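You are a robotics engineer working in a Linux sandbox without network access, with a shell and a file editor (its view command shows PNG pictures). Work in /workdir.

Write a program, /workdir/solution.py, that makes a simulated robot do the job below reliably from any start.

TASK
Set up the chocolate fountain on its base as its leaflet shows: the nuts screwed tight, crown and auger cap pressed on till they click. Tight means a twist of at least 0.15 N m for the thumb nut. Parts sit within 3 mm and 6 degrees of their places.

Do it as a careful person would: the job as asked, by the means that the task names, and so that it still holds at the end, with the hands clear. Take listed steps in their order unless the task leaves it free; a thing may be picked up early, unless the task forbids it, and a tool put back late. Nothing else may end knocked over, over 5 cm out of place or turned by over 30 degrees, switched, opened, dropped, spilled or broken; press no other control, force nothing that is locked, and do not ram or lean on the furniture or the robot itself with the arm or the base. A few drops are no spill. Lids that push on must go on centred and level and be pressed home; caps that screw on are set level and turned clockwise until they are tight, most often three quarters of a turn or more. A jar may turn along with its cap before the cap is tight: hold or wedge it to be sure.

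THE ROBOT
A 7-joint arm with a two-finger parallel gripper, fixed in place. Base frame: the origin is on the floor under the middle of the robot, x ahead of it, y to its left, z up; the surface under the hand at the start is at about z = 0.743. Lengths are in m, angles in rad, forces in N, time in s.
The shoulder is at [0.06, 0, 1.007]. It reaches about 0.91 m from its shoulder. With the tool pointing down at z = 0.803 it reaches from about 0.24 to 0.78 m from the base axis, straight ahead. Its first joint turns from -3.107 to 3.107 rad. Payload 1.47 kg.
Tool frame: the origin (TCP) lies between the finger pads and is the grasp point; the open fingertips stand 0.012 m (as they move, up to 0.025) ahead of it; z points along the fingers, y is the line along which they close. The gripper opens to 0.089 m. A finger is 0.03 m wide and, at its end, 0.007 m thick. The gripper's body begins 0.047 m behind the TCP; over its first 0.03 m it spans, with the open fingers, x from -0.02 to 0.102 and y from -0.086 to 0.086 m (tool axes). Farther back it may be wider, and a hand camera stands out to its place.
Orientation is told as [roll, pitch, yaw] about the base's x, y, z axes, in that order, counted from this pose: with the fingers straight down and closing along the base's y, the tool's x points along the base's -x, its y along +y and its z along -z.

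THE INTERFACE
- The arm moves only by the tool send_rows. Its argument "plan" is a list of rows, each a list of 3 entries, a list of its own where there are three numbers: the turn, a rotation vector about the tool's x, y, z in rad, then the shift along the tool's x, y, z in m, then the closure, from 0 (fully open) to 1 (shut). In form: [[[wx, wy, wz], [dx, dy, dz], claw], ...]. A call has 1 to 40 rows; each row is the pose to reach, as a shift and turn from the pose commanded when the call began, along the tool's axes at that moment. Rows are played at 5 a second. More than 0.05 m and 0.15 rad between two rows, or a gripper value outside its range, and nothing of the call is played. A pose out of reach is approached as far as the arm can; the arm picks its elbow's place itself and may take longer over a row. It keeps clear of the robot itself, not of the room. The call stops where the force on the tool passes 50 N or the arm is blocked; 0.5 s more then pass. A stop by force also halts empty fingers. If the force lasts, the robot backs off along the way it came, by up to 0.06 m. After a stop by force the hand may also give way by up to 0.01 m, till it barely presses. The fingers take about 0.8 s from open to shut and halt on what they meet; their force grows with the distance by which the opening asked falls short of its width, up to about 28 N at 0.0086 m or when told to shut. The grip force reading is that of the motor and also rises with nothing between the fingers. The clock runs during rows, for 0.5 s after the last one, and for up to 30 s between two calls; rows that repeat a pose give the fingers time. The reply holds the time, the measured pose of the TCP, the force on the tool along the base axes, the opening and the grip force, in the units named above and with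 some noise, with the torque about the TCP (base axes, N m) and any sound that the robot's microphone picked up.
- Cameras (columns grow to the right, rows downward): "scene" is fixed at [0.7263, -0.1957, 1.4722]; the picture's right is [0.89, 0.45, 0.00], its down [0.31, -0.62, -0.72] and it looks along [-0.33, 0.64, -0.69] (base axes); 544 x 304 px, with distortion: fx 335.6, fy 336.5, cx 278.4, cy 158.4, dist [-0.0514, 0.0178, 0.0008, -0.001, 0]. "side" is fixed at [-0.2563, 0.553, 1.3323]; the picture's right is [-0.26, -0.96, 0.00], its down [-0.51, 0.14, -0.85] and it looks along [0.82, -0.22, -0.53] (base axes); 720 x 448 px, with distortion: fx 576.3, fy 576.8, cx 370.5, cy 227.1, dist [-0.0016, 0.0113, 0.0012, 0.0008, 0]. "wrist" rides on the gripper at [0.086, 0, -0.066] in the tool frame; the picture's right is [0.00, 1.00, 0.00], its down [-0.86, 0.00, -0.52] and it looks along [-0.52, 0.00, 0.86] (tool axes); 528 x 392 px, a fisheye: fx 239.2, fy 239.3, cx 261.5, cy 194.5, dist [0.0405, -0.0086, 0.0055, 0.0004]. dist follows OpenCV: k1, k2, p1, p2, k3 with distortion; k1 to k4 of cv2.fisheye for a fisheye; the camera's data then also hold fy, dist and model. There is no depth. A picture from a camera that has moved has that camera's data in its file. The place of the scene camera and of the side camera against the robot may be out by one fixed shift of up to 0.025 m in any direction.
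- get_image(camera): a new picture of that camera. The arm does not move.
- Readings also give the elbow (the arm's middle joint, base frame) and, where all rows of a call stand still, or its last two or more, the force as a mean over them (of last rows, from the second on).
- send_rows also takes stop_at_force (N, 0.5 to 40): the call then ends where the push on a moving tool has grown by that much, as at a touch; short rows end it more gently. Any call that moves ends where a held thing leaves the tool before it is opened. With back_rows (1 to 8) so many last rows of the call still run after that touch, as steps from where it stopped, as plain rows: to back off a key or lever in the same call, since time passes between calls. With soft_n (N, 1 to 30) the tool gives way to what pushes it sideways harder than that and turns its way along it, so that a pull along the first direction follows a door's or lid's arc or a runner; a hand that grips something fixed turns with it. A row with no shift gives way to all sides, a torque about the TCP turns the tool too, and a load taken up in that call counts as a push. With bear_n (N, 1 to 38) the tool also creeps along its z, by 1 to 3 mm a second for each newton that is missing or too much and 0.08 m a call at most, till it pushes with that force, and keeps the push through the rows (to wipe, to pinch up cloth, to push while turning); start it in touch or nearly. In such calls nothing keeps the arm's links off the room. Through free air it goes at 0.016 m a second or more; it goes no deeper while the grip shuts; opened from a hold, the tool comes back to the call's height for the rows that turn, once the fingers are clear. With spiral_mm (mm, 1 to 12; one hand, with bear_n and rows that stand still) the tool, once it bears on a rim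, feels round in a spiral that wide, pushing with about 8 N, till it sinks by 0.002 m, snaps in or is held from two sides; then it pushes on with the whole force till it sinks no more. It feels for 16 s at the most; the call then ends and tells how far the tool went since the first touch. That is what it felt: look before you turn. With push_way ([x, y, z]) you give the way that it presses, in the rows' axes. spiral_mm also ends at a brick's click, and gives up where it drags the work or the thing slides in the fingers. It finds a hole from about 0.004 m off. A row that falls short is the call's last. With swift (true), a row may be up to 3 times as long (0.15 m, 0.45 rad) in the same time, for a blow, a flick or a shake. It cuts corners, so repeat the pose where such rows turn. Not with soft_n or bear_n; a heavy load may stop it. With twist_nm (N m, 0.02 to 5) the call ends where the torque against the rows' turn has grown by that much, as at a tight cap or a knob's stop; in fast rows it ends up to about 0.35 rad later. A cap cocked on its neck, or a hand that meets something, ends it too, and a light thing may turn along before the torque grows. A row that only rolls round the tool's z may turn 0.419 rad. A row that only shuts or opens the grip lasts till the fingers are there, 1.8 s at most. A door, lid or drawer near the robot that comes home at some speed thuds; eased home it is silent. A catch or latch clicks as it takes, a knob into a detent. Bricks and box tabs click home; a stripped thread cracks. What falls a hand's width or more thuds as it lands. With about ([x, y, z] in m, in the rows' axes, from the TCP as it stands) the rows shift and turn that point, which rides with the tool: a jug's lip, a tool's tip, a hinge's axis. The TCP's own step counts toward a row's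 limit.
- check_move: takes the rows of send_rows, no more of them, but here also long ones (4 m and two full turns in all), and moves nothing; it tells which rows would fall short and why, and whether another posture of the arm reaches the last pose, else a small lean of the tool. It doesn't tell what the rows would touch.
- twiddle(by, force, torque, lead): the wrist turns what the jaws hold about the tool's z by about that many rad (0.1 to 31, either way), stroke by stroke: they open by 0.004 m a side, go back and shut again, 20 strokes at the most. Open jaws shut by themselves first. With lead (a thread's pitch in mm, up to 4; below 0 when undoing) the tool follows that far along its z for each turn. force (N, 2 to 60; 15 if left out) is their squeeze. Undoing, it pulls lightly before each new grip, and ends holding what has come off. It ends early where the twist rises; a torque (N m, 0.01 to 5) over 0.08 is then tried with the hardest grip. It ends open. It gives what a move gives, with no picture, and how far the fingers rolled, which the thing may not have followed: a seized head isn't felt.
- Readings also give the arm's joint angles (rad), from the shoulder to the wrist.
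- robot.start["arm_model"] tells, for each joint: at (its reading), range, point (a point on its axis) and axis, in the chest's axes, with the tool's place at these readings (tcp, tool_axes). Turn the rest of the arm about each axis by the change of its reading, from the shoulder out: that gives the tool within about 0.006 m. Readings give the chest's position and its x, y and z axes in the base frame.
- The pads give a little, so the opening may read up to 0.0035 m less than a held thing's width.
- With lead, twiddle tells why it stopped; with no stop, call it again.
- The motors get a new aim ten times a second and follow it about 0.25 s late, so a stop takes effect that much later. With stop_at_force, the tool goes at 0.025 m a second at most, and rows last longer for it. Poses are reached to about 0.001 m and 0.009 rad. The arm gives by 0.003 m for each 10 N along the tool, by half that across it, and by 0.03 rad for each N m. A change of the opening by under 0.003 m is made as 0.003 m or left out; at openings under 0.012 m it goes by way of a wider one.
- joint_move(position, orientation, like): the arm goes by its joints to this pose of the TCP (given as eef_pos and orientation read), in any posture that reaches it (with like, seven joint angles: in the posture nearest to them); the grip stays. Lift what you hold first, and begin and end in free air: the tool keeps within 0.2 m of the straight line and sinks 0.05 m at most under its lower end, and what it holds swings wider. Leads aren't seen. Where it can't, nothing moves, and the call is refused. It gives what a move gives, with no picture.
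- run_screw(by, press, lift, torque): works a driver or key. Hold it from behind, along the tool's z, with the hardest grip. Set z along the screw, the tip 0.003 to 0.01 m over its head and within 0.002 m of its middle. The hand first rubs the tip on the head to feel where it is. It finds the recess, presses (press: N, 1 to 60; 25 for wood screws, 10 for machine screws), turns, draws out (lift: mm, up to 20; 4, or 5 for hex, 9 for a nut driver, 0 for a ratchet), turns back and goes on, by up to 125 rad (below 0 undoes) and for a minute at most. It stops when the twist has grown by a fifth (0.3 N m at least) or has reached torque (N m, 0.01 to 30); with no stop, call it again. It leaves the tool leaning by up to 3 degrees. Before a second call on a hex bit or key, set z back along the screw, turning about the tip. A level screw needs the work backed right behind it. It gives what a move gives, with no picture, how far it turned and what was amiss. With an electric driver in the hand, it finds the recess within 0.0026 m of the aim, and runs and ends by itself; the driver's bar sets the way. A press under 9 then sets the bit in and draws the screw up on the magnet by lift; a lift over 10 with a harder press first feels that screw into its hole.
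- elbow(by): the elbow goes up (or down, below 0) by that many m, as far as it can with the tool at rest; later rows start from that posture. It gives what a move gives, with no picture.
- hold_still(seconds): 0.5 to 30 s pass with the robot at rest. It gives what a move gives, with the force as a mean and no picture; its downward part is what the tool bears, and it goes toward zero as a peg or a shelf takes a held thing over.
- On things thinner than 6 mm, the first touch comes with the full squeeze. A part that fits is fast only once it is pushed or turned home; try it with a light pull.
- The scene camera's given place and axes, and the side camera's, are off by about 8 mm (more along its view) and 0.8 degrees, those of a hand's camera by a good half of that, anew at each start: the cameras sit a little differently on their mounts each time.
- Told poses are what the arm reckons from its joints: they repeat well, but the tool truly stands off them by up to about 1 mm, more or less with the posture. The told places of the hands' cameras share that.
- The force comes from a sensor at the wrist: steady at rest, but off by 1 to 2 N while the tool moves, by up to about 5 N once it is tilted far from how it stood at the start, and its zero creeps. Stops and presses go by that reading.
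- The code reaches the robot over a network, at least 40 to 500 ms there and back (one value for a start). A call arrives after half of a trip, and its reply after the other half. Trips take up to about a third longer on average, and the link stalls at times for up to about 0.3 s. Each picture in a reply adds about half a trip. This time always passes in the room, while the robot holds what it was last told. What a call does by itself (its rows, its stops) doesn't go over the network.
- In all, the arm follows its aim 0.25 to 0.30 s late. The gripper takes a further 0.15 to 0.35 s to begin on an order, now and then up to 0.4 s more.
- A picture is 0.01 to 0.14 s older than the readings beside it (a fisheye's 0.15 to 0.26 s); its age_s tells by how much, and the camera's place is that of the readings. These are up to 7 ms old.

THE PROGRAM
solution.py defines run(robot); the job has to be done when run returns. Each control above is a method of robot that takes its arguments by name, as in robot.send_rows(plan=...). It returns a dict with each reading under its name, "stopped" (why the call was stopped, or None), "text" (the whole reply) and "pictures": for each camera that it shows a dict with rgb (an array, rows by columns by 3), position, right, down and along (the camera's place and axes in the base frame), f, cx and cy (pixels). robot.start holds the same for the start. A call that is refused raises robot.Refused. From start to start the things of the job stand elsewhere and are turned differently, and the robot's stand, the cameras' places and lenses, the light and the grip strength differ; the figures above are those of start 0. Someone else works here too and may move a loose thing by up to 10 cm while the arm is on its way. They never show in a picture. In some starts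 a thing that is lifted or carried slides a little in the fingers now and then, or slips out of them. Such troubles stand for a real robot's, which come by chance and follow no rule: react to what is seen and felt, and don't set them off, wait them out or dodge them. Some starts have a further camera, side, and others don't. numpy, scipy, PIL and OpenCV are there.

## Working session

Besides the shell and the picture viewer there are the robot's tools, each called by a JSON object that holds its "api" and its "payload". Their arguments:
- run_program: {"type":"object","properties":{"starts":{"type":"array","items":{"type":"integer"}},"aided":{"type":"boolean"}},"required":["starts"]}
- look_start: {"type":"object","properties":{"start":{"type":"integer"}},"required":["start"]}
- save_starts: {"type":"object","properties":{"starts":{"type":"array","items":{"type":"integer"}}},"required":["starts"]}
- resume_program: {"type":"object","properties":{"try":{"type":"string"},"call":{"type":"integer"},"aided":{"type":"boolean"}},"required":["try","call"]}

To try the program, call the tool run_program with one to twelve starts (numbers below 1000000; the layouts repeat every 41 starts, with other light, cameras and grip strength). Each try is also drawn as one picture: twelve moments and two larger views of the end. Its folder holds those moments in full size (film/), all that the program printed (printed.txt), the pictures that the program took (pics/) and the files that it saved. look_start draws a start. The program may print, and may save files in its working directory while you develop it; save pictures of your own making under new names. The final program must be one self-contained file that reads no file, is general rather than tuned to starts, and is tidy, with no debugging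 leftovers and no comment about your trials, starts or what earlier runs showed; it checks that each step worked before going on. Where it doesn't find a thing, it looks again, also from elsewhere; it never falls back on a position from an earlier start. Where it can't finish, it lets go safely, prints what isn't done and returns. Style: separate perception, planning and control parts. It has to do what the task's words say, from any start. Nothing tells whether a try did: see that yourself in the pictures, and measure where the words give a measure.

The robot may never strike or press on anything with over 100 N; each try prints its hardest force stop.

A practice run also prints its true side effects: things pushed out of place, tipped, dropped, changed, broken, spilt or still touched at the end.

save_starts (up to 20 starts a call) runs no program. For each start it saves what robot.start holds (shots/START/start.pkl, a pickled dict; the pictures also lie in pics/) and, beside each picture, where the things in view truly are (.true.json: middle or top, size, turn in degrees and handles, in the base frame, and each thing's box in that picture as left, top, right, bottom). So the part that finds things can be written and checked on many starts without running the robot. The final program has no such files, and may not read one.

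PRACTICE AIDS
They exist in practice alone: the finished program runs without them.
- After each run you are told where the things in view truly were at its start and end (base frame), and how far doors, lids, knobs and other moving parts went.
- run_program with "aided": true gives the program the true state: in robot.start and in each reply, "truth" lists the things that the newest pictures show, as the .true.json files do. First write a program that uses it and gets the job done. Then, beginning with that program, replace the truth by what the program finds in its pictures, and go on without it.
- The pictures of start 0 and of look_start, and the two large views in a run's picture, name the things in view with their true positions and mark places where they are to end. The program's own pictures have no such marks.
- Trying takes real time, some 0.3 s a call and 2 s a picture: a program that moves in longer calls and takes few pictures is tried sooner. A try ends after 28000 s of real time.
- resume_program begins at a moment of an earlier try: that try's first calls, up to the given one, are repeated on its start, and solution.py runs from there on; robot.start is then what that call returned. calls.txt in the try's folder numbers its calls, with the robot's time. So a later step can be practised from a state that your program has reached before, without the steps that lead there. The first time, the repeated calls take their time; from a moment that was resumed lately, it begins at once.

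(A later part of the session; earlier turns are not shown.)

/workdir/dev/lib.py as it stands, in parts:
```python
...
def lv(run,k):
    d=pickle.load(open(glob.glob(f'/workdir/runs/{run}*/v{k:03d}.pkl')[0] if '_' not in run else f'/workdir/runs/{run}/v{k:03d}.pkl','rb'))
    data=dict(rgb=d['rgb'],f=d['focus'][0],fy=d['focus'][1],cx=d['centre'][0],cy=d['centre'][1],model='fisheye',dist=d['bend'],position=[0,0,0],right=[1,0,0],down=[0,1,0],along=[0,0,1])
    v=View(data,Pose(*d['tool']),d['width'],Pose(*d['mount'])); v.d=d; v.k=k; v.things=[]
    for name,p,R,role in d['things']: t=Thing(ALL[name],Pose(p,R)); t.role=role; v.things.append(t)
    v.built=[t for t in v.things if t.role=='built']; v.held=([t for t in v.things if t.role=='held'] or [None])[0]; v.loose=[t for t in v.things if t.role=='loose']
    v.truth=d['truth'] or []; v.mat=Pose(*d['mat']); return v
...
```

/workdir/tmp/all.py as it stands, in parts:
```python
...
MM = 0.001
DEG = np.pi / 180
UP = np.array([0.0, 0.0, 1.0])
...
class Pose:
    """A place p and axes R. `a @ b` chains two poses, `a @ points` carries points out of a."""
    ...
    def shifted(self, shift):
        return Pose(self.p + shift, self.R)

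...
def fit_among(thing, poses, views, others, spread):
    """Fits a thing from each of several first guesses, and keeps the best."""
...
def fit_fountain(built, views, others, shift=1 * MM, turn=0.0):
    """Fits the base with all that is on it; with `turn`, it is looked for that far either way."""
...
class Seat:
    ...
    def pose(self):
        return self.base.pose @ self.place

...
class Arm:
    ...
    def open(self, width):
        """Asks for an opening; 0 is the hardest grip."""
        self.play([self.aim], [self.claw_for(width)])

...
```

```bash
cd /workdir && cat dev/src/70_job.py dev/tail.py; cat dev/lib.py dev/L dev/T dev/V dev/ed.py
```

```text
# ======================================================================================
# The job
# ======================================================================================

LEAFLET = [SEAL, AUGER, TOWER, NUT, NUT, NUT, SCREEN, *TIERS, CROWN, CAP]
MOST_SETBACKS = 6
THREAD_PITCH = 1 * MM
TIGHT = 0.17  # N m, a little over what the task asks for
LEAST_STROKE = 38 * DEG


class NutDriver:
    """Turns a nut on a stud clockwise with the fingers, stroke by stroke."""

    def __init__(self, arm, nut, stud, stroke):
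        self.arm, self.nut, self.stud = arm, nut, stud
        self.first, self.last = stroke
        self.height = np.clip(nut.pose.p[2] - stud.p[2], 0, 6.5 * MM)
        self.grip = GRIPS[NUT]

    def tool(self, heading, sunk=0.0):
        return self.stud @ upright(max(self.height - sunk, 0) * UP, heading) @ next(self.grip.variants())

    @property
    def heading(self):
        return wrap(heading_of(self.stud.R.T @ self.arm.aim.R[:, 1]) + np.pi / 2)

    def arc(self, end, step):
        """Tool poses from the present heading to another; clockwise, they follow the thread."""
        start = self.heading
        return [self.tool(heading, max(start - heading, 0) / (2 * np.pi) * THREAD_PITCH)
                for heading in np.linspace(start, end, int(abs(end - start) / step) + 2)[1:]]

    def go_back(self, shut):
        """Lets go of the nut, goes back to the start of the stroke, and may take it anew."""
        arm, opened = self.arm, self.arm.claw_for(self.grip.release)
        poses = [arm.aim] + self.arc(self.first, 20 * DEG) + [self.tool(self.first)] * 3
        if not arm.play(poses, [opened] * (len(poses) - 1) + [1.0 if shut else opened], swift=True):
            raise Trouble(f"the hand was stopped at a thumb nut: {arm.stopped}")
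        if shut and not self.grip.holds(arm.width):
            raise Trouble("the thumb nut is not on its stud")

    def drive(self):
        arm, unloaded, turned = self.arm, self.arm.force, 0.0
        due = 2 * np.pi * (self.height / THREAD_PITCH + 1.5)
        while turned < due + 4 * np.pi:
            self.go_back(shut=True)
            arm.give_way(unloaded)
            poses = self.arc(self.last, 8 * DEG)
            free = arm.play(poses + poses[-1:], twist_nm=0.2)
            if free:
                arm.give_way(unloaded)
            angle = max(self.first - self.heading, 0)
            turned += max(angle, 20 * DEG)
            self.height = max(self.height - angle / (2 * np.pi) * THREAD_PITCH, 0)
            self.nut.pose = self.stud.shifted(self.height * UP)
            if (not free or turned > due) and self.tighten():
                arm.open(self.grip.release)
                arm.play(self.arc((self.first + self.last) / 2, 7 * DEG))
                return
        raise Trouble("a thumb nut does not get tight")

    def tighten(self):
        """Turns on in small steps and measures the twist; tells whether the nut bore enough."""
        arm = self.arm
        self.go_back(shut=False)
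        arm.rest(1.0)
        unloaded, twists = arm.twist_about(self.stud.p), []
        arm.open(0)
        for pose in self.arc(max(self.last, self.first - 36 * DEG), 3 * DEG):
            arm.play([pose] * 3)
            twists.append(arm.twist_about(self.stud.p) - unloaded)
            if sum(twists[-3:]) / 3 > 1.35 * TIGHT or arm.stopped:
                break
        return sum(sorted(twists)[-3:]) / 3 >= TIGHT


class Job(Worker):
    """The leaflet's steps: each part is fetched, put on its seat, made fast and checked."""

    def __init__(self, robot):
        super().__init__(robot)
        self.left = list(LEAFLET)
        self.open_studs = list(STUD_HEADINGS)
        self.home = None  # where the base stood before it was turned
        self.seat = None  # of the part in work
        self.placed = None  # that part, once it has been let go on its seat
        self.clicks = 0  # how many had been heard before it was put on

    def run(self):
        setbacks = 0
        while self.left:
            try:
                if setbacks:
                    self.recover(afresh=setbacks % 2 == 0)
                self.fit_next()
                setbacks = 0
            except Trouble as trouble:
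                setbacks += 1
                if setbacks > MOST_SETBACKS:
                    raise
                print(f"Once more: {trouble}.")
        self.rise(0.08)

    def fit_next(self):
        shape, scene = self.left[0], self.scene
        if not self.placed:
            if not self.held and not scene.find(shape):
                self.survey(self.left)
            self.seat = self.seat_for(shape)
            if not self.held:
                self.fetch(self.seat)
            self.put_on(self.seat)
        thing, seat = self.placed, self.seat
        self.make_fast(thing, seat)
        if not self.sits(thing, seat):
            raise Trouble(f"the {shape.name} does not sit right")
        thing.pose, self.placed = seat.pose, None
        scene.loose.remove(thing)
        scene.built.append(thing)
        self.left.pop(0)
        if shape is NUT:
            self.open_studs.remove(seat.stud)

    def recover(self, afresh):
        """Gets the hand free after a setback and looks again. With `afresh`, the part is taken anew."""
        scene = self.scene
        if self.held and self.still_holds():
            self.lift_clear()
            self.refind_fountain()
            if afresh:
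                self.put_down()
            return
        self.held = None
        self.arm.open(self.arm.width + 6 * MM)
        self.rise(0.06)
        if self.placed:
            self.refind_fountain()
            if self.sits(self.placed, self.seat) or self.seat.is_under(self.placed):
                if afresh and self.placed.shape is not NUT and not self.seat.holds(self.placed):
                    self.placed = None
                return
        self.placed, scene.loose = None, []

    def still_holds(self):
        try:
            self.check_load()
            self.check_held()
        except Trouble:
            return False
        return True

    # -- putting a part on

    def seat_for(self, shape):
        base = self.scene.base
        if shape is SEAL:
            return Seat(base, shape, 0, [30], slack=13)
        if shape is AUGER:
            return Seat(base, shape, 10, [30], slack=3, leeway=42 * DEG)
        if shape is TOWER:
            return Seat(base, shape, 0, [PIN_TOP + 8, 25], period=shape.period)
        if shape is NUT:
            return self.nut_seat(self.reachable_stud())
        if shape is SCREEN:
            self.turn_base_back()
            return Seat(base, shape, 0, [PIN_TOP + 14, 30])
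        if shape in TIERS:
            return Seat(base, shape, 37.5 + 28 * TIERS.index(shape), [PIN_TOP + 8])
        return Seat(base, shape, 149 if shape is CROWN else 157, [PIN_TOP + 6], slack=4)

    def fetch(self, seat):
        things = self.scene.find(seat.shape)
        if not things:
            raise Trouble(f"the {seat.shape.name} is not to be found")
        self.pick(things[0], None if seat.shape is NUT else seat)

    def put_on(self, seat):
        """Lowers the held part onto its seat and lets go."""
        self.clicks = self.arm.clicks
        if seat.shape is NUT:
            return self.start_nut(seat)
        seat.turn(self.planner.turn_for(seat, self.in_hand, self.held))
        self.bring(seat)
        if seat.shape is AUGER:
            self.feel_square(seat)
        self.lower_to(seat, -2 * MM, seat.slack + 2 * MM, DEG * np.array([0, 2, -2] if seat.shape is TOWER else [0]))
        self.placed = self.release()

    def feel_square(self, seat):
        """Turns the auger till it sinks onto the shaft's square, and on to the middle of its play."""
        arm, axis = self.arm, seat.pose.p
        self.lower_to(seat, 3 * MM, 10 * MM)
        arm.move(arm.aim.shifted(-2.5 * MM * UP))
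        for angle in (-48 * DEG, 100 * DEG):
            if arm.turn_to_stop(axis, angle, 0.12):
                break
        first = arm.pose
        if not arm.turn_to_stop(axis, -np.sign(angle) * 35 * DEG, 0.12):
            raise Trouble("the auger does not take the shaft")
        arm.move(arm.aim.toward(first, 0.5), turn=3 * DEG)
        seat.turn(wrap(self.held_pose().yaw - seat.pose.yaw))

    def make_fast(self, thing, seat):
        if thing.shape is SEAL:
            self.press_seal(seat)
        elif thing.shape is NUT:
            self.screw_down(thing, seat)
        elif thing.shape is CROWN:
            self.click_on(thing, seat, 16 * MM, 10 * MM)
        elif thing.shape is CAP:
            self.click_on(thing, seat, CAP.top + 2 * MM, 3 * MM)

    def press_seal(self, seat):
        top = seat.pose @ (SEAL.top * UP)
        self.press(top + 11 * MM * UP, 12.5 * MM, 38, lambda: self.fingertip_height() < top[2] + 0.2 * MM)
        self.rise(0.03)
        self.arm.open(0.04)

    def click_on(self, thing, seat, height, width):
        """Presses a part down, with the fingertips that high on it and that far apart, till it clicks."""
        if self.arm.clicks > self.clicks:
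            return
        self.check_fountain([self.look()], [thing])
        thing.pose = seat.pose
        self.press(seat.pose @ (height * UP), width, 42, lambda: self.arm.clicks > self.clicks)
        self.rise(0.025)
        self.arm.open(0.07)
        if self.arm.clicks == self.clicks:
            raise Trouble(f"the {thing.shape.name} did not click")

    # -- the nuts

    def nut_seat(self, stud):
        return Seat(self.scene.base, NUT, 4, [23], stud=stud)

    def stroke_at(self, pose):
        first, last = self.planner.stroke(pose)
        return first - last

    def start_nut(self, seat):
        """Sets the held nut on its stud and turns it a little, so that the thread takes."""
        arm = self.arm
        first, last = self.planner.stroke(seat.pose)
        seat.turn((first + last) / 2 - heading_of(self.in_hand.inverse().R[:, 1]) - np.pi / 2)
        self.bring(seat)
        self.lower_to(seat, 4 * MM, 4.5 * MM)
        arm.turn_to_stop(seat.pose.p, (last - first) / 2, 0.2)
        self.placed = self.release(rise=0)

    def screw_down(self, nut, seat):
        stud = self.nut_seat(seat.stud).pose
        driver = NutDriver(self.arm, nut, stud, self.planner.stroke(stud))
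        middle = driver.tool((driver.first + driver.last) / 2)
        if self.arm.pose.p[2] > middle.p[2] + 0.01:
            self.travel(middle.shifted(0.025 * UP), driver.grip.release)
            if self.arm.advance(-0.025 * UP):
                raise Trouble("the fingers met something on their way to a thumb nut")
        driver.drive()
        self.rise(0.025)

    def reachable_stud(self):
        """A stud without a nut at which the hand has room to turn. The base is turned if need be."""
        for _ in range(4):
            stud = max(self.open_studs, key=lambda stud: self.stroke_at(self.nut_seat(stud).pose))
            pose, base = self.nut_seat(stud).pose, self.scene.base.pose
            if self.stroke_at(pose) >= LEAST_STROKE:
                return stud
            self.home = self.home or base
            place = self.home.p - 0.025 * direction(self.arm.kinematics.outward(base.p))
            for angle in sorted(np.arange(-100, 101, 10) * DEG, key=abs):
                if self.stroke_at(pose.turned(angle * UP, base.p).shifted(place - base.p)) > 1.4 * LEAST_STROKE:
                    self.turn_base(angle, place)
                    break
        raise Trouble("a stud is out of reach")

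    def turn_base(self, angle, place):
        """Pinches the bowl's rim and draws the base round; it lags a little behind the fingers."""
        arm = self.arm
        if self.held:
            self.put_down()
        (before, *tools, after), end = self.planner.rim_path(angle + 3.5 * DEG * np.sign(angle), place)
        self.travel(before, RIM_OPENING)
        if arm.advance(tools[0].p - before.p, 5, 5 * MM):
            arm.move(before)
            raise Trouble("the fingers met something at the bowl's rim")
        arm.open(0)
        if arm.width > 1.5 * MM:
            arm.play([pose for a, b in itertools.pairwise(tools) for pose in line(a, b, 5 * MM, 2.5 * DEG)] + tools[-1:])
            carry(self.scene.built, end)
        arm.open(RIM_OPENING)
        arm.move(arm.aim.shifted(-0.04 * arm.aim.axis), 0.01)
        self.refind_fountain()

    def turn_base_back(self):
        for _ in range(3):
            if self.home:
                angle = wrap(self.home.yaw - self.scene.base.pose.yaw)
                if abs(angle) > 15 * DEG or norm(self.home.p - self.scene.base.pose.p) > 0.03:
                    self.turn_base(angle, self.home.p)
        self.home = None


def run(robot):
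    job = Job(robot)
    try:
        job.run()
    except Trouble as trouble:
        print(f"Stopped: {trouble}. Not done: {', '.join(shape.name for shape in job.left)}.")


# ---------------------------------------------------------------- development only
import pickle, time, traceback, functools
_L=open('log.txt','w'); _S={'n':0,'t':0,'views':[],'truth':{},'depth':0,'job':None}
np.set_printoptions(suppress=True,linewidth=250,precision=1)
def _log(*a): print(f"{_S['n']:4d} {_S['t']:6.1f}",' '*_S['depth'],*a,file=_L,flush=True)
class _Robot:
    def __init__(s,r): s.r=r; s.start=r.start; s.Refused=r.Refused
    def __getattr__(s,name):
        def call(**k):
            _S['n']+=1
            try: rep=getattr(s.r,name)(**k)
            except s.r.Refused as e: _log('REFUSED',name,e); raise
            _S['t']=rep.get('time_s',_S['t'])
            if name!='get_image':
                extra=[l for l in rep['text'].split('\n') if l.startswith(('heard','stopped'))]
                _log('.',name[:4],len(k.get('plan',())),{a:b for a,b in k.items() if a in('stop_at_force','twist_nm')} or '',np.array(rep['eef_pos'])*1e3,'F',np.array(rep['wrist_force']),'T%.2f'%rep['torque'][2],'h%.1f'%(rep['orientation'][2]/DEG),'w %.1f g %.0f'%(rep['gripper_width']*1e3,rep['grip_force']),'q',np.array(rep['joint angles'])[[2,3,5]],*[e[:90] for e in extra])
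            else: _S['truth']=rep.get('truth')
            return rep
        return call
def _fmt(x):
    if isinstance(x,Thing): return f"<{x.shape.name} {x.pose.p*1e3} t{x.pose.tilt/DEG:.1f}"+(f" y{x.pose.yaw/DEG:.1f}" if x.shape.period else '')+f" s{getattr(x,'share',0):.2f}>"
    if isinstance(x,Seat): return f"seat{x.pose.p*1e3}"
    if isinstance(x,Shape): return x.name
    if isinstance(x,Pose): return f"P{x.p*1e3}h{(heading_of(x.R[:,1])+np.pi/2)/DEG:.0f}/{np.arccos(min(1,abs(x.R[2,2])))/DEG:.0f}"
    if isinstance(x,View): return f"v{x.index}"
    if isinstance(x,(list,tuple)): return '['+' '.join(map(_fmt,x[:15]))+']' if x and not isinstance(x[0],Pose) else '[..]'
    if isinstance(x,(float,np.floating)): return f"{x:.4f}"
    if isinstance(x,np.ndarray): return str(np.round(x,4).tolist())
    return '' if callable(x) else str(x)
def _wrap(cls,name,after=None):
    f=getattr(cls,name)
    @functools.wraps(f)
    def g(s,*a,**k):
        _log('>',name,*map(_fmt,a)); _S['depth']+=1; t=time.process_time()
        try: r=f(s,*a,**k)
        except Trouble as e:
            if not getattr(e,'told',0): _log('TROUBLE',name,e); e.told=1
            raise
        finally: _S['depth']-=1
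        _log('<',name,_fmt(r) if r is not None else '',after(s,*a) if after else '',f'cpu{time.process_time()-t:.0f}')
        return r
    setattr(cls,name,g)
_look=Worker.look
def _look2(s):
    v=_look(s); v.index=len(_S['views']); _S['views'].append(1)
    names={id(x):k for k,x in globals().items() if isinstance(x,Shape)}
    things=[(t.shape.name,t.pose.p,t.pose.R,'built' if t in s.scene.built else 'held' if t is s.held else 'loose') for t in s.scene.things+([s.held] if s.held else [])]
    pickle.dump(dict(rgb=v.rgb,focus=v.focus,centre=v.centre,bend=v.bend,tool=(v.tool.p,v.tool.R),width=v.width,mount=(s.mount.p,s.mount.R),things=things,truth=_S['truth'],call=_S['n'],mat=(s.scene.mat.p,s.scene.mat.R),mat_colour=s.scene.mat_colour),open(f'v{v.index:03d}.pkl','wb'))
    _log('view',v.index); return v
Worker.look=_look2
def _wrapf(name,after):
    f=globals()[name]
    def g(*a,**k):
        pre=after(*a); r=f(*a,**k); _log('=',name,pre,'->',after(*a),_fmt(r)); return r
    globals()[name]=g
for _n in('refit','fit_held','fit_seated'): _wrapf(_n,lambda t,*a:_fmt(t))
_wrapf('fit_fountain',lambda b,*a:_fmt(b[0]))
_wrap(Worker,'survey',lambda s,*a:_fmt(s.scene.things)+' mount '+str(np.r_[(CAMERA_MOUNT.inverse()@s.mount).p,rotation_vector((CAMERA_MOUNT.inverse()@s.mount).R)]*1e3))
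_wrap(Worker,'lower_to',lambda s,seat,*a:'h %.1f'%(s.height_over(seat)*1e3))
_wrap(NutDriver,'tighten',lambda s,*a:'h%.1f '%(s.height*1e3)+str(np.round(np.array(_S['tw'][1:])-_S['tw'][0],2).tolist()+(_S['tw'].clear() or [])))
_S['tw']=[]; _ta=Arm.twist_about
def _ta2(s,p): r=_ta(s,p); _S['tw'].append(r); return r
Arm.twist_about=_ta2
for _n in('put_down','travel','untangle','pick','bring','release','press','sits','refind_fountain','lift_clear'): _wrap(Worker,_n)
for _n in [n for n in vars(Job) if n.startswith(('turn_base','screw_down','recover','feel_','click_on'))]: _wrap(Job,_n)
_wrap(Job,'fit_next',lambda s:'DONE '+str(13-len(s.left)))
_run=run
def run(robot):
    try: _run(_Robot(robot))
    except Exception: _log(traceback.format_exc()); print(traceback.format_exc()[-200:])
    print('time',_S['t'],'calls',_S['n'],'views',len(_S['views']))
import pickle,glob,time,json,sys,os
_src=''.join(open(f).read() for f in sorted(glob.glob('/workdir/dev/src/*.py')))
open('/workdir/tmp/all.py','w').write(_src)
exec(compile(_src,'/workdir/tmp/all.py','exec'))
np.set_printoptions(suppress=True,linewidth=220,precision=2)
SHAPES={'fountain base':BASE,'shaft seal':SEAL,'fountain auger':AUGER,'fountain tower':TOWER,'crumb screen':SCREEN,'thumb nut':NUT,'fountain crown':CROWN,'auger cap':CAP,**{t.name:t for t in TIERS}}
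def true_thing(t):
    s=SHAPES.get(t['name'])
    if s is None: return None
    c=np.array(t['centre']); y=t['yaw']*DEG; z=t['foot_top_z'][0] if t['tilt']<2 else c[2]-s.top/2
    if s is BASE: z+=0.072
    if s in(BASE,TOWER): y+=np.pi/2
    if s is TOWER: c=c-0.0113*direction(y)
    th=Thing(s,upright([c[0],c[1],z],y)); th.tilt=t['tilt']; return th
def start_truth(n):
    T={}
    for f in glob.glob(f'/workdir/shots/{n}/pics/*.true.json'):
        for t in json.load(open(f))['things']: T[(t['name'],tuple(t['centre']))]=t
    return [x for x in map(true_thing,T.values()) if x]
def load(run,mount=CAMERA_MOUNT):
    V=[]
    for e in pickle.load(open(f'/workdir/runs/{run}/log.pkl','rb')):
        if 'wrist' in e[1]['pictures']:
            v=View(e[1]['pictures']['wrist'],Pose(e[2],e[3]),e[4] if len(e)>4 else FULL_OPENING,mount); v.tag=e[0]; v.rep=e[1]; V.append(v)
    return V
def mount_of(x): return nudged(CAMERA_MOUNT,np.array(x)*1e-3)
def mount_x(m): d=CAMERA_MOUNT.inverse()@m; return np.r_[d.p,rotation_vector(d.R)]*1e3
def overlay(v,things,others=(),scale=4,half=None,size=None,plain=False,text=''):
    P=np.concatenate([t.edges(v.camera.p)[0] for t in things]); seen=v.sees(P,list(things)+list(others)); uv=v.pixels(P)
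    lo,hi=uv.min(0),uv.max(0); c=(lo+hi)/2; half=half or (hi-lo).max()/2+6
    if size: scale=size/(2*half)
    n=int(round(2*half*scale)); M=np.array([[scale,0,-(c[0]-half)*scale],[0,scale,-(c[1]-half)*scale]])
    im=cv2.warpAffine(v.rgb[...,::-1],M,(n,n),flags=cv2.INTER_CUBIC)
    if not plain:
        for u in uv[seen]: cv2.circle(im,tuple(int(a) for a in (M@[*u,1])*16),13,(0,255,0),-1,cv2.LINE_AA,4)
    cv2.putText(im,text,(3,14),0,.45,(0,255,255)); return im
def sheet(ims,cols,name='a'):
    ims=list(ims); ims+=[ims[0]*0]*(-len(ims)%cols)
    cv2.imwrite(f'/workdir/tmp/{name}.png',np.vstack([np.hstack(ims[i:i+cols]) for i in range(0,len(ims),cols)]))
ALL={s.name:s for s in [BASE,SEAL,AUGER,TOWER,NUT,SCREEN,CROWN,CAP]+TIERS}
def lv(run,k):
    d=pickle.load(open(glob.glob(f'/workdir/runs/{run}*/v{k:03d}.pkl')[0] if '_' not in run else f'/workdir/runs/{run}/v{k:03d}.pkl','rb'))
    data=dict(rgb=d['rgb'],f=d['focus'][0],fy=d['focus'][1],cx=d['centre'][0],cy=d['centre'][1],model='fisheye',dist=d['bend'],position=[0,0,0],right=[1,0,0],down=[0,1,0],along=[0,0,1])
    v=View(data,Pose(*d['tool']),d['width'],Pose(*d['mount'])); v.d=d; v.k=k; v.things=[]
    for name,p,R,role in d['things']: t=Thing(ALL[name],Pose(p,R)); t.role=role; v.things.append(t)
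    v.built=[t for t in v.things if t.role=='built']; v.held=([t for t in v.things if t.role=='held'] or [None])[0]; v.loose=[t for t in v.things if t.role=='loose']
    v.truth=d['truth'] or []; v.mat=Pose(*d['mat']); return v
def nviews(run): return len(glob.glob(f'/workdir/runs/{run}/v*.pkl'))
def full(v,things=None,scale=1.0,plain=False):
    things=v.things if things is None else things
    im=cv2.resize(v.rgb[...,::-1],None,fx=scale,fy=scale,interpolation=cv2.INTER_CUBIC)
    if things and not plain:
        P=np.concatenate([t.edges(v.camera.p)[0] for t in things]); uv=v.pixels(P[v.sees(P,v.things)])
        for u in uv: cv2.circle(im,tuple(int(a) for a in ((u+.5)*scale-.5)*16),10,(0,255,0),-1,cv2.LINE_AA,4)
    cv2.putText(im,f"v{v.k} c{v.d['call']}",(3,14),0,.45,(0,255,255)); return im
def planner_of(v,n):
    s=pickle.load(open(f'/workdir/shots/{n%41}/start.pkl','rb')); K=Kinematics(s); sc=Scene(v.mat); sc.unknown=0; sc.built=v.built; sc.loose=v.loose; sc.mat_colour=v.d['mat_colour']; return K,sc,Planner(K,sc)
#!/bin/bash
# L run [from to] : log without robot calls ; with from/to: all lines of those call numbers
f=$(ls -d /workdir/runs/$1* | head -1)/log.txt
if [ -z "$2" ]; then grep -vE '^ *[0-9]+ +[0-9.]+ +(\. |view|[<>] travel|< (bring|release|pick))' $f | cut -c1-${W:-200} | sed 's/  */ /g'
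else awk -v a=$2 -v b=${3:-99999} '$1>=a && $1<=b' $f | cut -c1-${W:-200} | sed 's/  */ /g'; fi
#!/bin/bash
# T run n start... : n lines before each trouble
r=$1; n=$2; shift; shift
for s in "$@"; do echo "== $s"; grep -vE '^ *[0-9]+ +[0-9.]+ +(\. |view|[<>] (travel|recover|lower_to|lift_clear|refind)|< (bring|release|pick)|> (survey|sits|fit_next))' /workdir/runs/${r}_start$s/log.txt | sed 's/  */ /g; s/ cpu[0-9]*//; s/<[a-z ]*\[[^>]*> -> //; s/ [0-9.]* \([=<>T]\)/ \1/' | grep -B$n TROUBLE | grep -v '^--' | cut -c1-${W:-130}; done 2>&1 | head -${H:-90}
#!/usr/bin/env python3
# V run cols scale [plain] [crop=x0,y0,x1,y1] k...   -> tmp/a.png
exec(open('/workdir/dev/lib.py').read())
a=sys.argv[1:]; run,cols,sc=a[0],int(a[1]),float(a[2]); a=a[3:]; plain='plain' in a; a=[x for x in a if x!='plain']; crop=None
if a[0].startswith('crop='): crop=[int(int(x)*sc) for x in a.pop(0)[5:].split(',')]
ims=[]
for k in a:
    r,k=k.split(':') if ':' in k else (run,k)
    v=lv(r,int(k)); im=full(v,scale=sc,plain=plain)
    if crop: im=im[crop[1]:crop[3],crop[0]:crop[2]].copy(); cv2.putText(im,f"v{v.k} c{v.d['call']}",(3,14),0,.45,(0,255,255))
    ims.append(im)
sheet(ims,cols)
def sub(p,a,b):
    p='/workdir/dev/src/'+p; s=open(p).read(); assert s.count(a)==1,(p,a,s.count(a)); open(p,'w').write(s.replace(a,b))
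def between(p,a,b,new):
    p='/workdir/dev/src/'+p; s=open(p).read(); i=s.index(a); j=s.index(b,i) if b else len(s); open(p,'w').write(s[:i]+new+s[j:])
```

```bash
cd /workdir && ls runs | tail -12; ls dev; for s in 0 1 3 8 10; do echo == $s; grep -E 'fit_seated|< lower_to' runs/026_start$s/log.txt | sed 's/  */ /g; s/<\([a-z ]*\) \[[^>]*> -> /\1 /' | cut -c1-110 | grep -A1 -E 'lower_to.* h (-?[0-9]\.|-1)' | grep -v '^--' | tail -22 ; done | head -120
```

```text
025_start11
025_start7
026_start0
026_start1
026_start10
026_start2
026_start20
026_start3
026_start4
026_start5
026_start7
026_start8
L
T
V
base0.py
build.sh
cal0.py
cam0.py
circ0.py
ed.py
exp
fing0.py
kin0.py
lib.py
src
t1.py
t10.py
t11.py
t12.py
t13.py
t14.py
t15.py
t16.py
t17.py
t18.py
t19.py
t2.py
t20.py
t21.py
t3.py
t4.py
t5.py
t6.py
t7.py
t8.py
t9.py
tail.py
== 0
 132 298.0 < lower_to h -0.7 cpu0
 136 302.3 = fit_seated tower <tower [536.3 449.7 814. ] t0.2 y-76.4 s0.54> 0.5446
 155 337.9 < lower_to h 5.9 cpu0
 219 528.6 = fit_seated thumb nut <thumb nut [488.4 463. 819.9] t5.8 s0.47> 0.4668
 245 588.9 < lower_to h 6.4 cpu0
 303 773.2 = fit_seated thumb nut <thumb nut [547.7 400.5 819. ] t2.7 s0.44> 0.4398
 346 866.2 < lower_to h 6.1 cpu0
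 460 1154.9 = fit_seated thumb nut <thumb nut [577.2 400.9 818.5] t2.0 s0.48> 0.4754
 509 1292.5 < lower_to h -1.1 cpu0
 513 1296.9 = fit_seated crumb screen <crumb screen [546.9 438.4 815. ] t0.5 s0.78> 0.7834
 533 1353.4 < lower_to h -1.7 cpu0
 537 1357.8 = fit_seated largest tier <largest tier [547.5 438.2 851.6] t1.5 s0.86> 0.8616
 557 1401.3 < lower_to h -1.2 cpu0
 561 1405.7 = fit_seated large tier <large tier [546.7 438.8 881.2] t1.2 s0.66> 0.6629
 579 1448.2 < lower_to h -1.3 cpu0
 583 1452.6 = fit_seated small tier <small tier [547.1 438.1 907.6] t0.6 s0.62> 0.6222
 603 1494.6 < lower_to h -2.1 cpu0
 607 1498.8 = fit_seated smallest tier <smallest tier [546.1 438.8 934.3] t3.1 s0.69> 0.6858
 637 1562.5 < lower_to h 1.2 cpu0
 658 1595.5 = fit_seated crown <crown [547.8 438.5 963.6] t0.3 s0.65> 0.6488
 680 1637.4 < lower_to h 0.9 cpu0
 702 1669.8 = fit_seated auger cap <auger cap [547.7 438.6 971.6] t0.3 s0.94> 0.9391
== 1
 150 256.8 < lower_to h -0.5 cpu0
 154 260.3 = fit_seated tower <tower [610.2 391.1 814.9] t0.1 y-77.4 s0.52> 0.5223
 176 300.8 < lower_to h 5.6 cpu0
 233 472.3 = fit_seated thumb nut <thumb nut [562.3 405.3 820.5] t5.2 s0.45> 0.4547
 265 520.7 < lower_to h 5.9 cpu0
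 324 694.3 = fit_seated thumb nut <thumb nut [621.5 342.6 821. ] t5.2 s0.47> 0.4659
 375 810.6 < lower_to h 6.2 cpu0
 458 1027.9 = fit_seated thumb nut <thumb nut [570.6 412.3 819.8] t2.8 s0.45> 0.4535
 514 1170.4 < lower_to h -1.0 cpu0
 518 1174.1 = fit_seated crumb screen <crumb screen [604.5 392.9 815.1] t0.4 s0.77> 0.7697
 538 1219.3 < lower_to h -0.9 cpu0
 542 1223.2 = fit_seated largest tier <largest tier [604. 392. 851.4] t2.0 s0.79> 0.7902
 562 1271.3 < lower_to h 1.0 cpu0
 566 1275.0 = fit_seated large tier <large tier [605. 391.2 880.4] t0.6 s0.75> 0.7462
 585 1308.1 < lower_to h 0.5 cpu0
 589 1312.0 = fit_seated small tier <small tier [604.9 391.4 908.8] t0.7 s0.66> 0.6608
 608 1344.8 < lower_to h -1.8 cpu0
 612 1348.3 = fit_seated smallest tier <smallest tier [604.5 391.3 935.5] t2.3 s0.66> 0.6600
 630 1380.1 < lower_to h 1.1 cpu0
 652 1407.6 = fit_seated crown <crown [604.1 391.4 964.1] t0.0 s0.63> 0.6315
 670 1439.5 < lower_to h 1.1 cpu0
 706 1482.5 = fit_seated auger cap <auger cap [604.5 392. 972.5] t0.6 s0.95> 0.9471
== 3
 195 389.9 < lower_to h -0.6 cpu0
 199 393.6 = fit_seated tower <tower [ 549.9 -217.8 815.3] t0.2 y-120.0 s0.59> 0.5858
 238 447.3 < lower_to h 6.0 cpu0
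 295 615.4 = fit_seated thumb nut <thumb nut [ 601. -217. 820.] t3.0 s0.56> 0.5615
 325 670.4 < lower_to h 6.1 cpu0
 385 841.2 = fit_seated thumb nut <thumb nut [ 525.8 -260.8 820.7] t2.6 s0.45> 0.4461
 407 874.0 < lower_to h 5.8 cpu0
 479 1066.2 = fit_seated thumb nut <thumb nut [ 524.8 -173. 820.7] t3.0 s0.48> 0.4838
 542 1191.3 < lower_to h -0.5 cpu0
 546 1195.1 = fit_seated crumb screen <crumb screen [ 551.1 -215.7 815.5] t0.3 s0.78> 0.7759
 566 1245.5 < lower_to h -0.6 cpu0
 570 1249.2 = fit_seated largest tier <largest tier [ 550.1 -215.8 853.1] t1.0 s0.64> 0.6358
 592 1288.4 < lower_to h 0.9 cpu0
 596 1292.1 = fit_seated large tier <large tier [ 550.1 -215.9 881.5] t0.8 s0.93> 0.9285
 621 1342.6 < lower_to h -0.5 cpu0
 625 1346.3 = fit_seated small tier <small tier [ 549.9 -216.2 909.3] t1.7 s0.75> 0.7544
 644 1384.5 < lower_to h -2.0 cpu0
 648 1388.0 = fit_seated smallest tier <smallest tier [ 549.9 -217.2 935.4] t2.7 s0.70> 0.6995
 668 1420.8 < lower_to h 1.2 cpu0
 689 1448.8 = fit_seated crown <crown [ 549.7 -216.7 965.2] t0.6 s0.64> 0.6404
 707 1482.1 < lower_to h 0.6 cpu0
 727 1510.0 = fit_seated auger cap <auger cap [ 549.1 -216.7 973.3] t0.3 s0.93> 0.9253
== 8
 118 258.3 < lower_to h -0.6 cpu0
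 122 262.7 = fit_seated tower <tower [ 550.8 -158.2 815.6] t0.4 y-118.3 s0.53> 0.5325
 143 308.2 < lower_to h 5.8 cpu0
 215 516.5 = fit_seated thumb nut <thumb nut [ 600.7 -157.2 820. ] t2.2 s0.45> 0.4475
 234 556.1 < lower_to h 8.1 cpu0
 289 742.2 = fit_seated thumb nut <thumb nut [ 525.7 -200.4 820.9] t5.3 s0.50> 0.5006
 313 793.6 < lower_to h 6.0 cpu0
 383 1004.6 = fit_seated thumb nut <thumb nut [ 525.8 -113.5 820. ] t3.1 s0.49> 0.4932
 445 1159.9 < lower_to h -1.1 cpu0
 449 1164.8 = fit_seated crumb screen <crumb screen [ 552.3 -156.1 815. ] t0.2 s0.79> 0.7909
 470 1223.6 < lower_to h -1.6 cpu0
 474 1228.1 = fit_seated largest tier <largest tier [ 551. -155.8 852.6] t0.1 s0.68> 0.6834
 496 1282.6 < lower_to h 0.4 cpu0
 500 1287.1 = fit_seated large tier <large tier [ 550.7 -157.1 886.6] t0.3 s0.00> 0.0000
 533 1364.8 < lower_to h 0.2 cpu0
 537 1369.4 = fit_seated small tier <small tier [ 550.8 -156.4 909.1] t1.2 s0.81> 0.8084
 557 1421.9 < lower_to h -2.1 cpu0
 561 1426.2 = fit_seated smallest tier <smallest tier [ 552.2 -156. 934.7] t3.2 s0.78> 0.7756
 594 1495.7 < lower_to h 3.4 cpu0
 612 1526.2 = fit_seated crown <crown [ 550.5 -156.6 965.4] t0.5 s0.64> 0.6416
 632 1571.9 < lower_to h 2.1 cpu0
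 649 1602.4 = fit_seated auger cap <auger cap [ 550.3 -157.3 972.8] t1.1 s0.92> 0.9212
== 10
 80 150.7 < lower_to h 0.7 cpu0
 84 154.5 = fit_seated auger <auger [647.9 351.1 825.6] t0.1 y136.0 s0.49> 0.4943
 115 209.7 < lower_to h -0.3 cpu0
 119 213.3 = fit_seated tower <tower [648.5 350.5 813.4] t0.3 y46.0 s0.41> 0.4086
 164 276.1 < lower_to h 5.8 cpu0
 361 698.6 = fit_seated thumb nut <thumb nut [598.2 363.7 819.7] t3.3 s0.43> 0.4314
 393 746.7 < lower_to h 6.1 cpu0
 505 1017.2 = fit_seated thumb nut <thumb nut [660.4 300.6 819.4] t2.5 s0.46> 0.4562
 618 1230.0 < lower_to h 6.3 cpu0
1127 2114.0 = fit_seated thumb nut <thumb nut [614.5 368.7 821.6] t2.9 s0.48> 0.4822
1305 2533.3 < lower_to h 1.5 cpu0
1309 2537.5 = fit_seated crumb screen <crumb screen [636.3 331.3 814.9] t0.1 s0.68> 0.6804
1331 2586.7 < lower_to h 0.4 cpu0
1335 2590.5 = fit_seated largest tier <largest tier [636.7 330.6 849.7] t0.9 s0.73> 0.7347
```

```bash
cd /workdir && cat > dev/t22.py <<'EOF'
exec(open('/workdir/dev/lib.py').read())
import re
H={'shaft seal':0,'auger':10,'tower':-0.5,'thumb nut':4.6,'crumb screen':0,'largest tier':36.3,'large tier':65.5,'small tier':93.3,'smallest tier':119.5,'crown':149,'auger cap':157.3}
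for s in map(int,sys.argv[1:]):
    run=f'026_start{s}'; k=None
    for line in open(f'/workdir/runs/{run}/log.txt'):
        m=re.search(r' view (\d+)',line)
        if m: k=int(m[1])
        m=re.search(r'= fit_seated <([a-z ]*) \[.*-> <[a-z ]*\[([^\]]*)\]',line)
        if not m or 'tier' not in m[1]: continue
        v=lv(run,k); name=m[1]; th=[t for t in v.loose if t.shape.name==name][0]
        oth=[t for t in v.things if t is not th]
        fs=fit_fountain(v.built,[v],[t for t in v.loose if t is not th])
        seat=v.built[0].pose@Pose(H[name]*MM*UP); out=[]
        lean = min(6 * DEG, 1.5 * MM / th.shape.radius, 3 * MM / th.shape.top)
        for rise in (0,3,6,9,12):
            sh=fit_among(th,[seat.shifted(rise*MM*UP)],[v],oth,[.5*MM,.5*MM,1*MM,lean,lean,0]); out.append('%.1f:%.2f'%((th.pose.p[2]-seat.p[2])*1e3,sh))
        tr=[t for t in v.truth if t['name']==name]
        print(s,k,name[:8],'f%.2f'%fs,*out,'| true',[(round((t['foot_top_z'][0]-.815)*1e3,1),round((t['foot_top_z'][1]-.815)*1e3,1),t['tilt']) for t in tr])
EOF
python3 dev/t22.py 0 1 2 3 4 5 7 8 10 2>&1 | head -70
```

```text
0 62 largest  f0.38 -0.4:0.86 2.0:0.79 5.5:0.68 8.8:0.56 11.6:0.51 | true [(37.0, 64.0, 0)]
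0 67 large ti f0.54 -0.1:0.65 2.7:0.60 5.7:0.52 8.6:0.45 11.6:0.39 | true [(66.0, 93.0, 0)]
0 72 small ti f0.40 -0.7:0.61 1.5:0.51 4.9:0.41 9.4:0.30 11.0:0.32 | true [(93.0, 120.0, 0)]
0 77 smallest f0.53 -0.7:0.69 0.5:0.68 5.6:0.45 9.5:0.52 12.1:0.46 | true [(119.0, 146.0, 0)]
0 80 smallest f0.51 -0.1:0.63 1.3:0.61 3.2:0.53 9.0:0.34 12.3:0.35 | true [(119.0, 146.0, 0)]
0 81 smallest f0.53 -0.1:0.67 1.1:0.63 3.2:0.53 9.1:0.36 10.2:0.39 | true [(119.0, 146.0, 0)]
1 61 largest  f0.39 -0.1:0.80 1.9:0.73 5.2:0.68 8.4:0.59 11.4:0.54 | true [(37.0, 64.0, 0)]
1 66 large ti f0.56 0.0:0.75 2.4:0.72 5.2:0.62 8.4:0.56 11.4:0.52 | true [(66.0, 93.0, 0)]
1 71 small ti f0.43 -0.0:0.66 1.3:0.62 3.0:0.46 7.8:0.31 11.9:0.29 | true [(93.0, 120.0, 0)]
1 76 smallest f0.49 0.2:0.64 1.4:0.65 6.4:0.45 8.6:0.45 11.3:0.43 | true [(119.0, 146.0, 0)]
2 69 largest  f0.35 -0.0:0.58 2.4:0.55 5.6:0.47 8.9:0.46 11.9:0.45 | true [(37.0, 64.0, 0)]
2 74 large ti f0.45 -0.1:0.50 2.8:0.50 5.8:0.51 8.6:0.51 11.5:0.47 | true [(66.0, 93.0, 0)]
2 79 small ti f0.45 -0.2:0.49 2.1:0.45 5.6:0.34 8.4:0.41 11.5:0.28 | true [(93.0, 120.0, 0)]
2 84 smallest f0.38 0.0:0.56 1.3:0.54 6.6:0.37 8.4:0.45 9.7:0.40 | true [(119.0, 146.0, 0)]
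3 78 largest  f0.49 0.2:0.65 2.5:0.65 5.6:0.62 8.5:0.59 11.3:0.53 | true [(37.0, 64.0, 0)]
3 84 large ti f0.57 -0.0:0.93 2.7:0.92 5.4:0.85 8.2:0.74 11.2:0.66 | true [(66.0, 93.0, 0)]
3 90 small ti f0.51 0.1:0.78 1.8:0.76 4.6:0.55 8.0:0.42 11.5:0.46 | true [(93.0, 120.0, 0)]
3 95 smallest f0.61 0.0:0.71 0.8:0.67 6.8:0.52 8.4:0.54 10.2:0.55 | true [(119.0, 146.0, 0)]
4 63 largest  f0.40 0.2:0.72 1.8:0.68 5.3:0.57 8.2:0.51 11.8:0.49 | true [(37.0, 64.0, 0)]
4 68 large ti f0.53 0.0:0.65 2.3:0.62 5.9:0.47 8.6:0.46 11.4:0.47 | true [(66.0, 93.0, 0)]
4 73 small ti f0.45 0.1:0.65 1.5:0.63 3.5:0.48 8.4:0.26 11.7:0.31 | true [(93.0, 120.0, 0)]
4 78 smallest f0.53 -0.1:0.70 0.7:0.68 1.9:0.56 7.6:0.52 11.8:0.48 | true [(119.0, 146.0, 0)]
4 81 smallest f0.43 -0.3:0.63 1.1:0.58 3.1:0.55 8.0:0.31 11.1:0.29 | true [(119.0, 146.0, 0)]
4 82 smallest f0.44 -0.5:0.62 1.1:0.58 3.1:0.55 8.3:0.31 10.5:0.33 | true [(119.0, 146.0, 0)]
4 85 smallest f0.43 -0.3:0.59 1.6:0.56 3.1:0.53 8.2:0.30 11.6:0.26 | true [(119.0, 146.0, 0)]
4 86 smallest f0.43 -0.3:0.60 1.6:0.55 3.2:0.53 8.2:0.32 10.5:0.25 | true [(119.0, 146.0, 0)]
5 58 largest  f0.38 -0.2:0.67 2.2:0.62 5.2:0.54 8.7:0.55 11.8:0.52 | true [(37.0, 64.0, 0)]
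5 63 large ti f0.47 -0.0:0.60 2.6:0.56 5.9:0.47 8.7:0.43 11.6:0.39 | true [(66.0, 93.0, 0)]
5 68 small ti f0.45 -0.3:0.68 0.8:0.58 5.0:0.49 8.3:0.28 11.3:0.24 | true [(93.0, 120.0, 0)]
5 73 smallest f0.53 -0.4:0.72 0.4:0.68 5.3:0.42 7.7:0.50 11.4:0.51 | true [(119.0, 146.0, 0)]
5 76 smallest f0.48 -0.1:0.67 1.1:0.64 3.2:0.54 9.6:0.36 10.3:0.36 | true [(119.0, 146.0, 0)]
5 77 smallest f0.48 -0.0:0.66 1.1:0.63 3.4:0.53 9.6:0.34 10.4:0.36 | true [(119.0, 146.0, 0)]
7 93 largest  f0.30 -0.3:0.64 1.8:0.58 5.4:0.47 8.5:0.42 11.6:0.38 | true [(37.0, 64.0, 0)]
7 100 large ti f0.38 -0.1:0.39 2.7:0.34 5.7:0.30 8.7:0.30 11.6:0.30 | true [(66.0, 93.0, 0)]
7 105 small ti f0.37 0.0:0.61 1.9:0.51 5.4:0.41 8.5:0.38 10.6:0.36 | true [(93.0, 120.0, 0)]
7 110 smallest f0.42 0.4:0.53 1.5:0.52 4.2:0.41 10.0:0.36 11.8:0.38 | true [(119.0, 146.0, 0)]
8 58 largest  f0.40 0.5:0.70 2.9:0.66 5.9:0.66 8.7:0.65 11.5:0.59 | true [(37.0, 64.0, 0)]
8 63 large ti f0.57 0.0:0.00 3.0:0.00 5.9:0.95 8.8:0.93 11.7:0.89 | true [(66.0, 93.0, 0)]
8 66 large ti f0.61 -0.0:0.64 3.0:0.64 5.8:0.63 8.7:0.61 11.8:0.61 | true [(66.0, 93.0, 0)]
8 67 large ti f0.62 -0.1:0.64 3.0:0.65 5.7:0.66 8.8:0.63 11.8:0.62 | true [(66.0, 93.0, 0)]
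8 72 small ti f0.60 0.2:0.81 2.0:0.75 4.6:0.59 8.0:0.53 11.2:0.38 | true [(93.0, 120.0, 0)]
8 77 smallest f0.51 -0.2:0.77 0.7:0.73 5.3:0.55 7.9:0.58 11.4:0.48 | true [(119.0, 146.0, 0)]
8 80 smallest f0.50 -0.5:0.69 0.9:0.65 5.3:0.35 7.5:0.40 11.2:0.35 | true [(119.0, 146.0, 0)]
8 81 smallest f0.50 -0.4:0.66 0.8:0.64 5.5:0.35 7.4:0.39 11.3:0.35 | true [(119.0, 146.0, 0)]
10 67 largest  f0.29 -0.7:0.73 2.0:0.65 5.1:0.56 8.2:0.47 11.6:0.46 | true [(37.0, 64.0, 0)]
10 70 largest  f0.39 0.1:0.38 3.0:0.39 5.9:0.39 8.7:0.39 11.6:0.40 | true [(37.0, 64.0, 0)]
10 71 largest  f0.39 0.3:0.37 3.1:0.38 5.9:0.38 8.7:0.38 11.6:0.38 | true [(37.0, 64.0, 0)]
10 74 largest  f0.39 0.4:0.34 3.3:0.36 6.1:0.39 8.7:0.41 11.4:0.39 | true [(37.0, 64.0, 0)]
```

```bash
cd /workdir && dev/V 026_start8 3 0.9 63 66 67 026_start10:67 026_start10:70 026_start10:74 && W=170 dev/L 026_start10 1328 1400 | grep -v ' \. ' | head -50
```

```text
1328 2573.6 view 66
1328 2573.6 = fit_held <largest tier [636.5 331.5 994.8] t0.3 s0.68> -> <largest tier [636.5 331.6 995.1] t0.2 s0.47> 0.4720
1328 2573.6 = fit_fountain <base [636.5 331.8 814.7] t0.0 y40.2 s0.52> -> <base [636.4 330.2 814.6] t0.0 y40.6 s0.52> 0.4118
1329 2575.2 < bring cpu0
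1329 2575.2 > lower_to seat[636.4 330.2 852.1] -0.0020 0.0040 [0.0]
1331 2586.7 < lower_to h 0.4 cpu0
1331 2586.7 > release
1333 2589.4 < release <largest tier [636.6 330.4 852.6] t0.3 s0.47> cpu0
1333 2589.4 > sits <largest tier [636.6 330.4 852.6] t0.3 s0.47> seat[636.4 330.2 852.1]
1335 2590.5 view 67
1335 2590.5 = fit_fountain <base [636.4 330.2 814.6] t0.0 y40.6 s0.52> -> <base [637.1 330.5 814.3] t0.0 y41.1 s0.52> 0.2875
1335 2590.5 = fit_seated <largest tier [636.6 330.4 852.6] t0.3 s0.47> -> <largest tier [636.7 330.6 849.7] t0.9 s0.73> 0.7347
1335 2590.5 < sits False cpu1
1335 2590.5 TROUBLE fit_next the largest tier does not sit right
1335 2590.5 > recover
1337 2594.3 > refind_fountain
1337 2594.3 > travel P[ 529.1 359.8 1033.3]h-15/32 0.0888
1339 2603.9 < travel cpu0
1341 2605.0 view 68
1341 2605.0 > travel P[ 607.7 222.6 1033.3]h75/32 0.0888
1342 2609.8 < travel cpu0
1344 2610.9 view 69
1344 2610.9 = fit_fountain <base [637.1 330.5 814.3] t0.0 y41.1 s0.52> -> <base [636.7 331.1 814. ] t0.0 y41.1 s0.52> 0.4895
1344 2610.9 = fit_fountain <base [636.3 330.8 814.3] t0.0 y41.1 s0.52> -> <base [636.7 331.1 814. ] t0.0 y41.2 s0.52> 0.4897
1344 2610.9 < refind_fountain cpu4
1344 2610.9 > sits <largest tier [636.7 330.6 849.7] t0.9 s0.73> seat[636.7 331.1 851.5]
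1346 2615.3 view 70
1346 2615.3 = fit_fountain <base [636.7 331.1 814. ] t0.0 y41.2 s0.52> -> <base [636.9 330.5 814.5] t0.0 y41.3 s0.52> 0.3874
1346 2615.3 = fit_seated <largest tier [636.7 330.6 849.7] t0.9 s0.73> -> <largest tier [636.5 330.2 857.7] t1.0 s0.40> 0.3987
1346 2615.3 < sits False cpu1
1346 2615.3 < recover cpu4
1346 2615.3 > fit_next
1346 2615.3 > sits <largest tier [636.5 330.2 857.7] t1.0 s0.40> seat[636.9 330.5 852. ]
1348 2617.1 view 71
1348 2617.1 = fit_fountain <base [636.9 330.5 814.5] t0.0 y41.3 s0.52> -> <base [636.9 330.4 814.7] t0.0 y41.3 s0.52> 0.3946
1348 2617.1 = fit_seated <largest tier [636.5 330.2 857.7] t1.0 s0.40> -> <largest tier [636.6 330.3 860.4] t1.5 s0.38> 0.3810
1348 2617.1 < sits False cpu1
1348 2617.1 TROUBLE fit_next the largest tier does not sit right
1348 2617.1 > recover
1350 2620.6 > refind_fountain
1350 2620.6 > travel P[ 529. 359.8 1033.6]h-15/32 0.0888
1351 2625.4 < travel cpu0
1353 2626.5 view 72
1353 2626.5 > travel P[ 607.6 222.5 1033.6]h75/32 0.0888
1354 2631.3 < travel cpu0
1356 2632.4 view 73
1356 2632.4 = fit_fountain <base [636.9 330.4 814.7] t0.0 y41.3 s0.52> -> <base [636.5 331.2 814.2] t0.0 y41.0 s0.52> 0.4784
1356 2632.4 = fit_fountain <base [635.7 331. 814.7] t0.0 y41.3 s0.52> -> <base [636.3 331.1 814.3] t0.0 y38.2 s0.52> 0.4664
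1356 2632.4 < refind_fountain cpu3
1356 2632.4 > sits <largest tier [636.6 330.3 860.4] t1.5 s0.38> seat[636.5 331.2 851.7]
```

View /workdir/tmp/a.png

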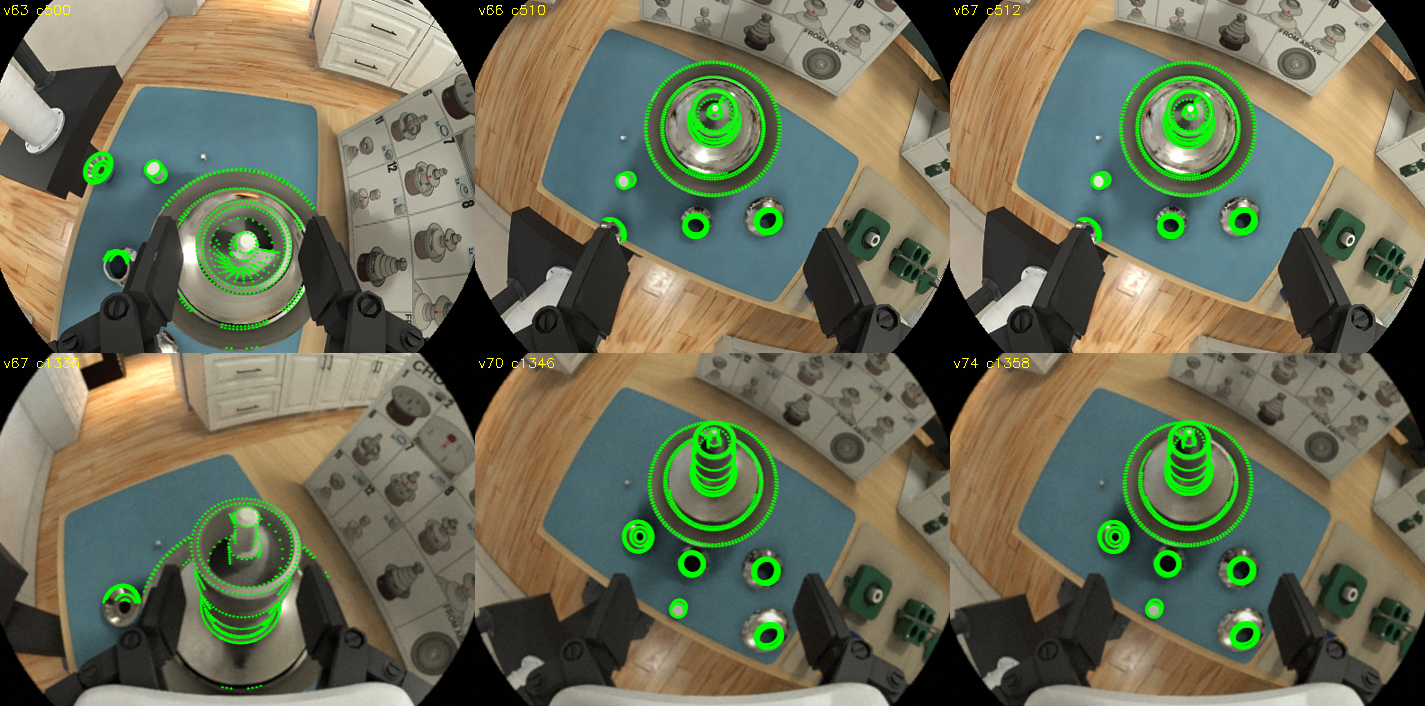

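```bash
cd /workdir && for s in 2 3 4 8; do echo == $s; grep -B9 -A3 'cannot be put on' runs/026_start$s/log.txt | grep -v ' \. ' | sed 's/  */ /g' | cut -c1-190 | head -9; done
```

```text
== 2
 497 1123.3 < travel cpu0
 502 1129.8 view 52
 502 1129.8 = fit_held <crumb screen [174.1 410.1 783.5] t0.2 s0.62> -> <crumb screen [177.5 411.8 788.9] t0.7 s0.55> 0.5485
 502 1129.8 < pick cpu1
 502 1129.8 TROUBLE fit_next the crumb screen is held so that it cannot be put on
 502 1129.8 > recover
 504 1131.2 view 53
--
 512 1150.5 view 55
== 3
 487 1078.4 < travel cpu0
 492 1085.0 view 61
 492 1085.0 = fit_held <crumb screen [365.5 10.5 783.9] t0.3 s0.82> -> <crumb screen [365.1 7.9 787.7] t2.1 s0.77> 0.7697
 492 1085.0 < pick cpu1
 492 1085.0 TROUBLE fit_next the crumb screen is held so that it cannot be put on
 492 1085.0 > recover
 494 1086.3 view 62
--
 503 1106.4 view 64
== 4
 390 883.2 < travel cpu0
 395 890.0 view 40
 395 890.0 = fit_held <crumb screen [365.3 110.4 783.7] t0.2 s0.78> -> <crumb screen [368.3 108. 783.3] t0.3 s0.68> 0.6825
 395 890.0 < pick cpu1
 395 890.0 TROUBLE fit_next the crumb screen is held so that it cannot be put on
 395 890.0 > recover
 397 891.4 view 41
--
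 404 909.8 view 43
== 8
 391 1020.3 < travel cpu0
 396 1028.3 view 41
 396 1028.3 = fit_held <crumb screen [336.1 69.7 783.4] t0.1 s0.83> -> <crumb screen [335.6 69.1 786.2] t1.6 s0.85> 0.8470
 396 1028.3 < pick cpu1
 396 1028.3 TROUBLE fit_next the crumb screen is held so that it cannot be put on
 396 1028.3 > recover
 398 1030.3 view 42
--
 405 1050.4 view 44
```

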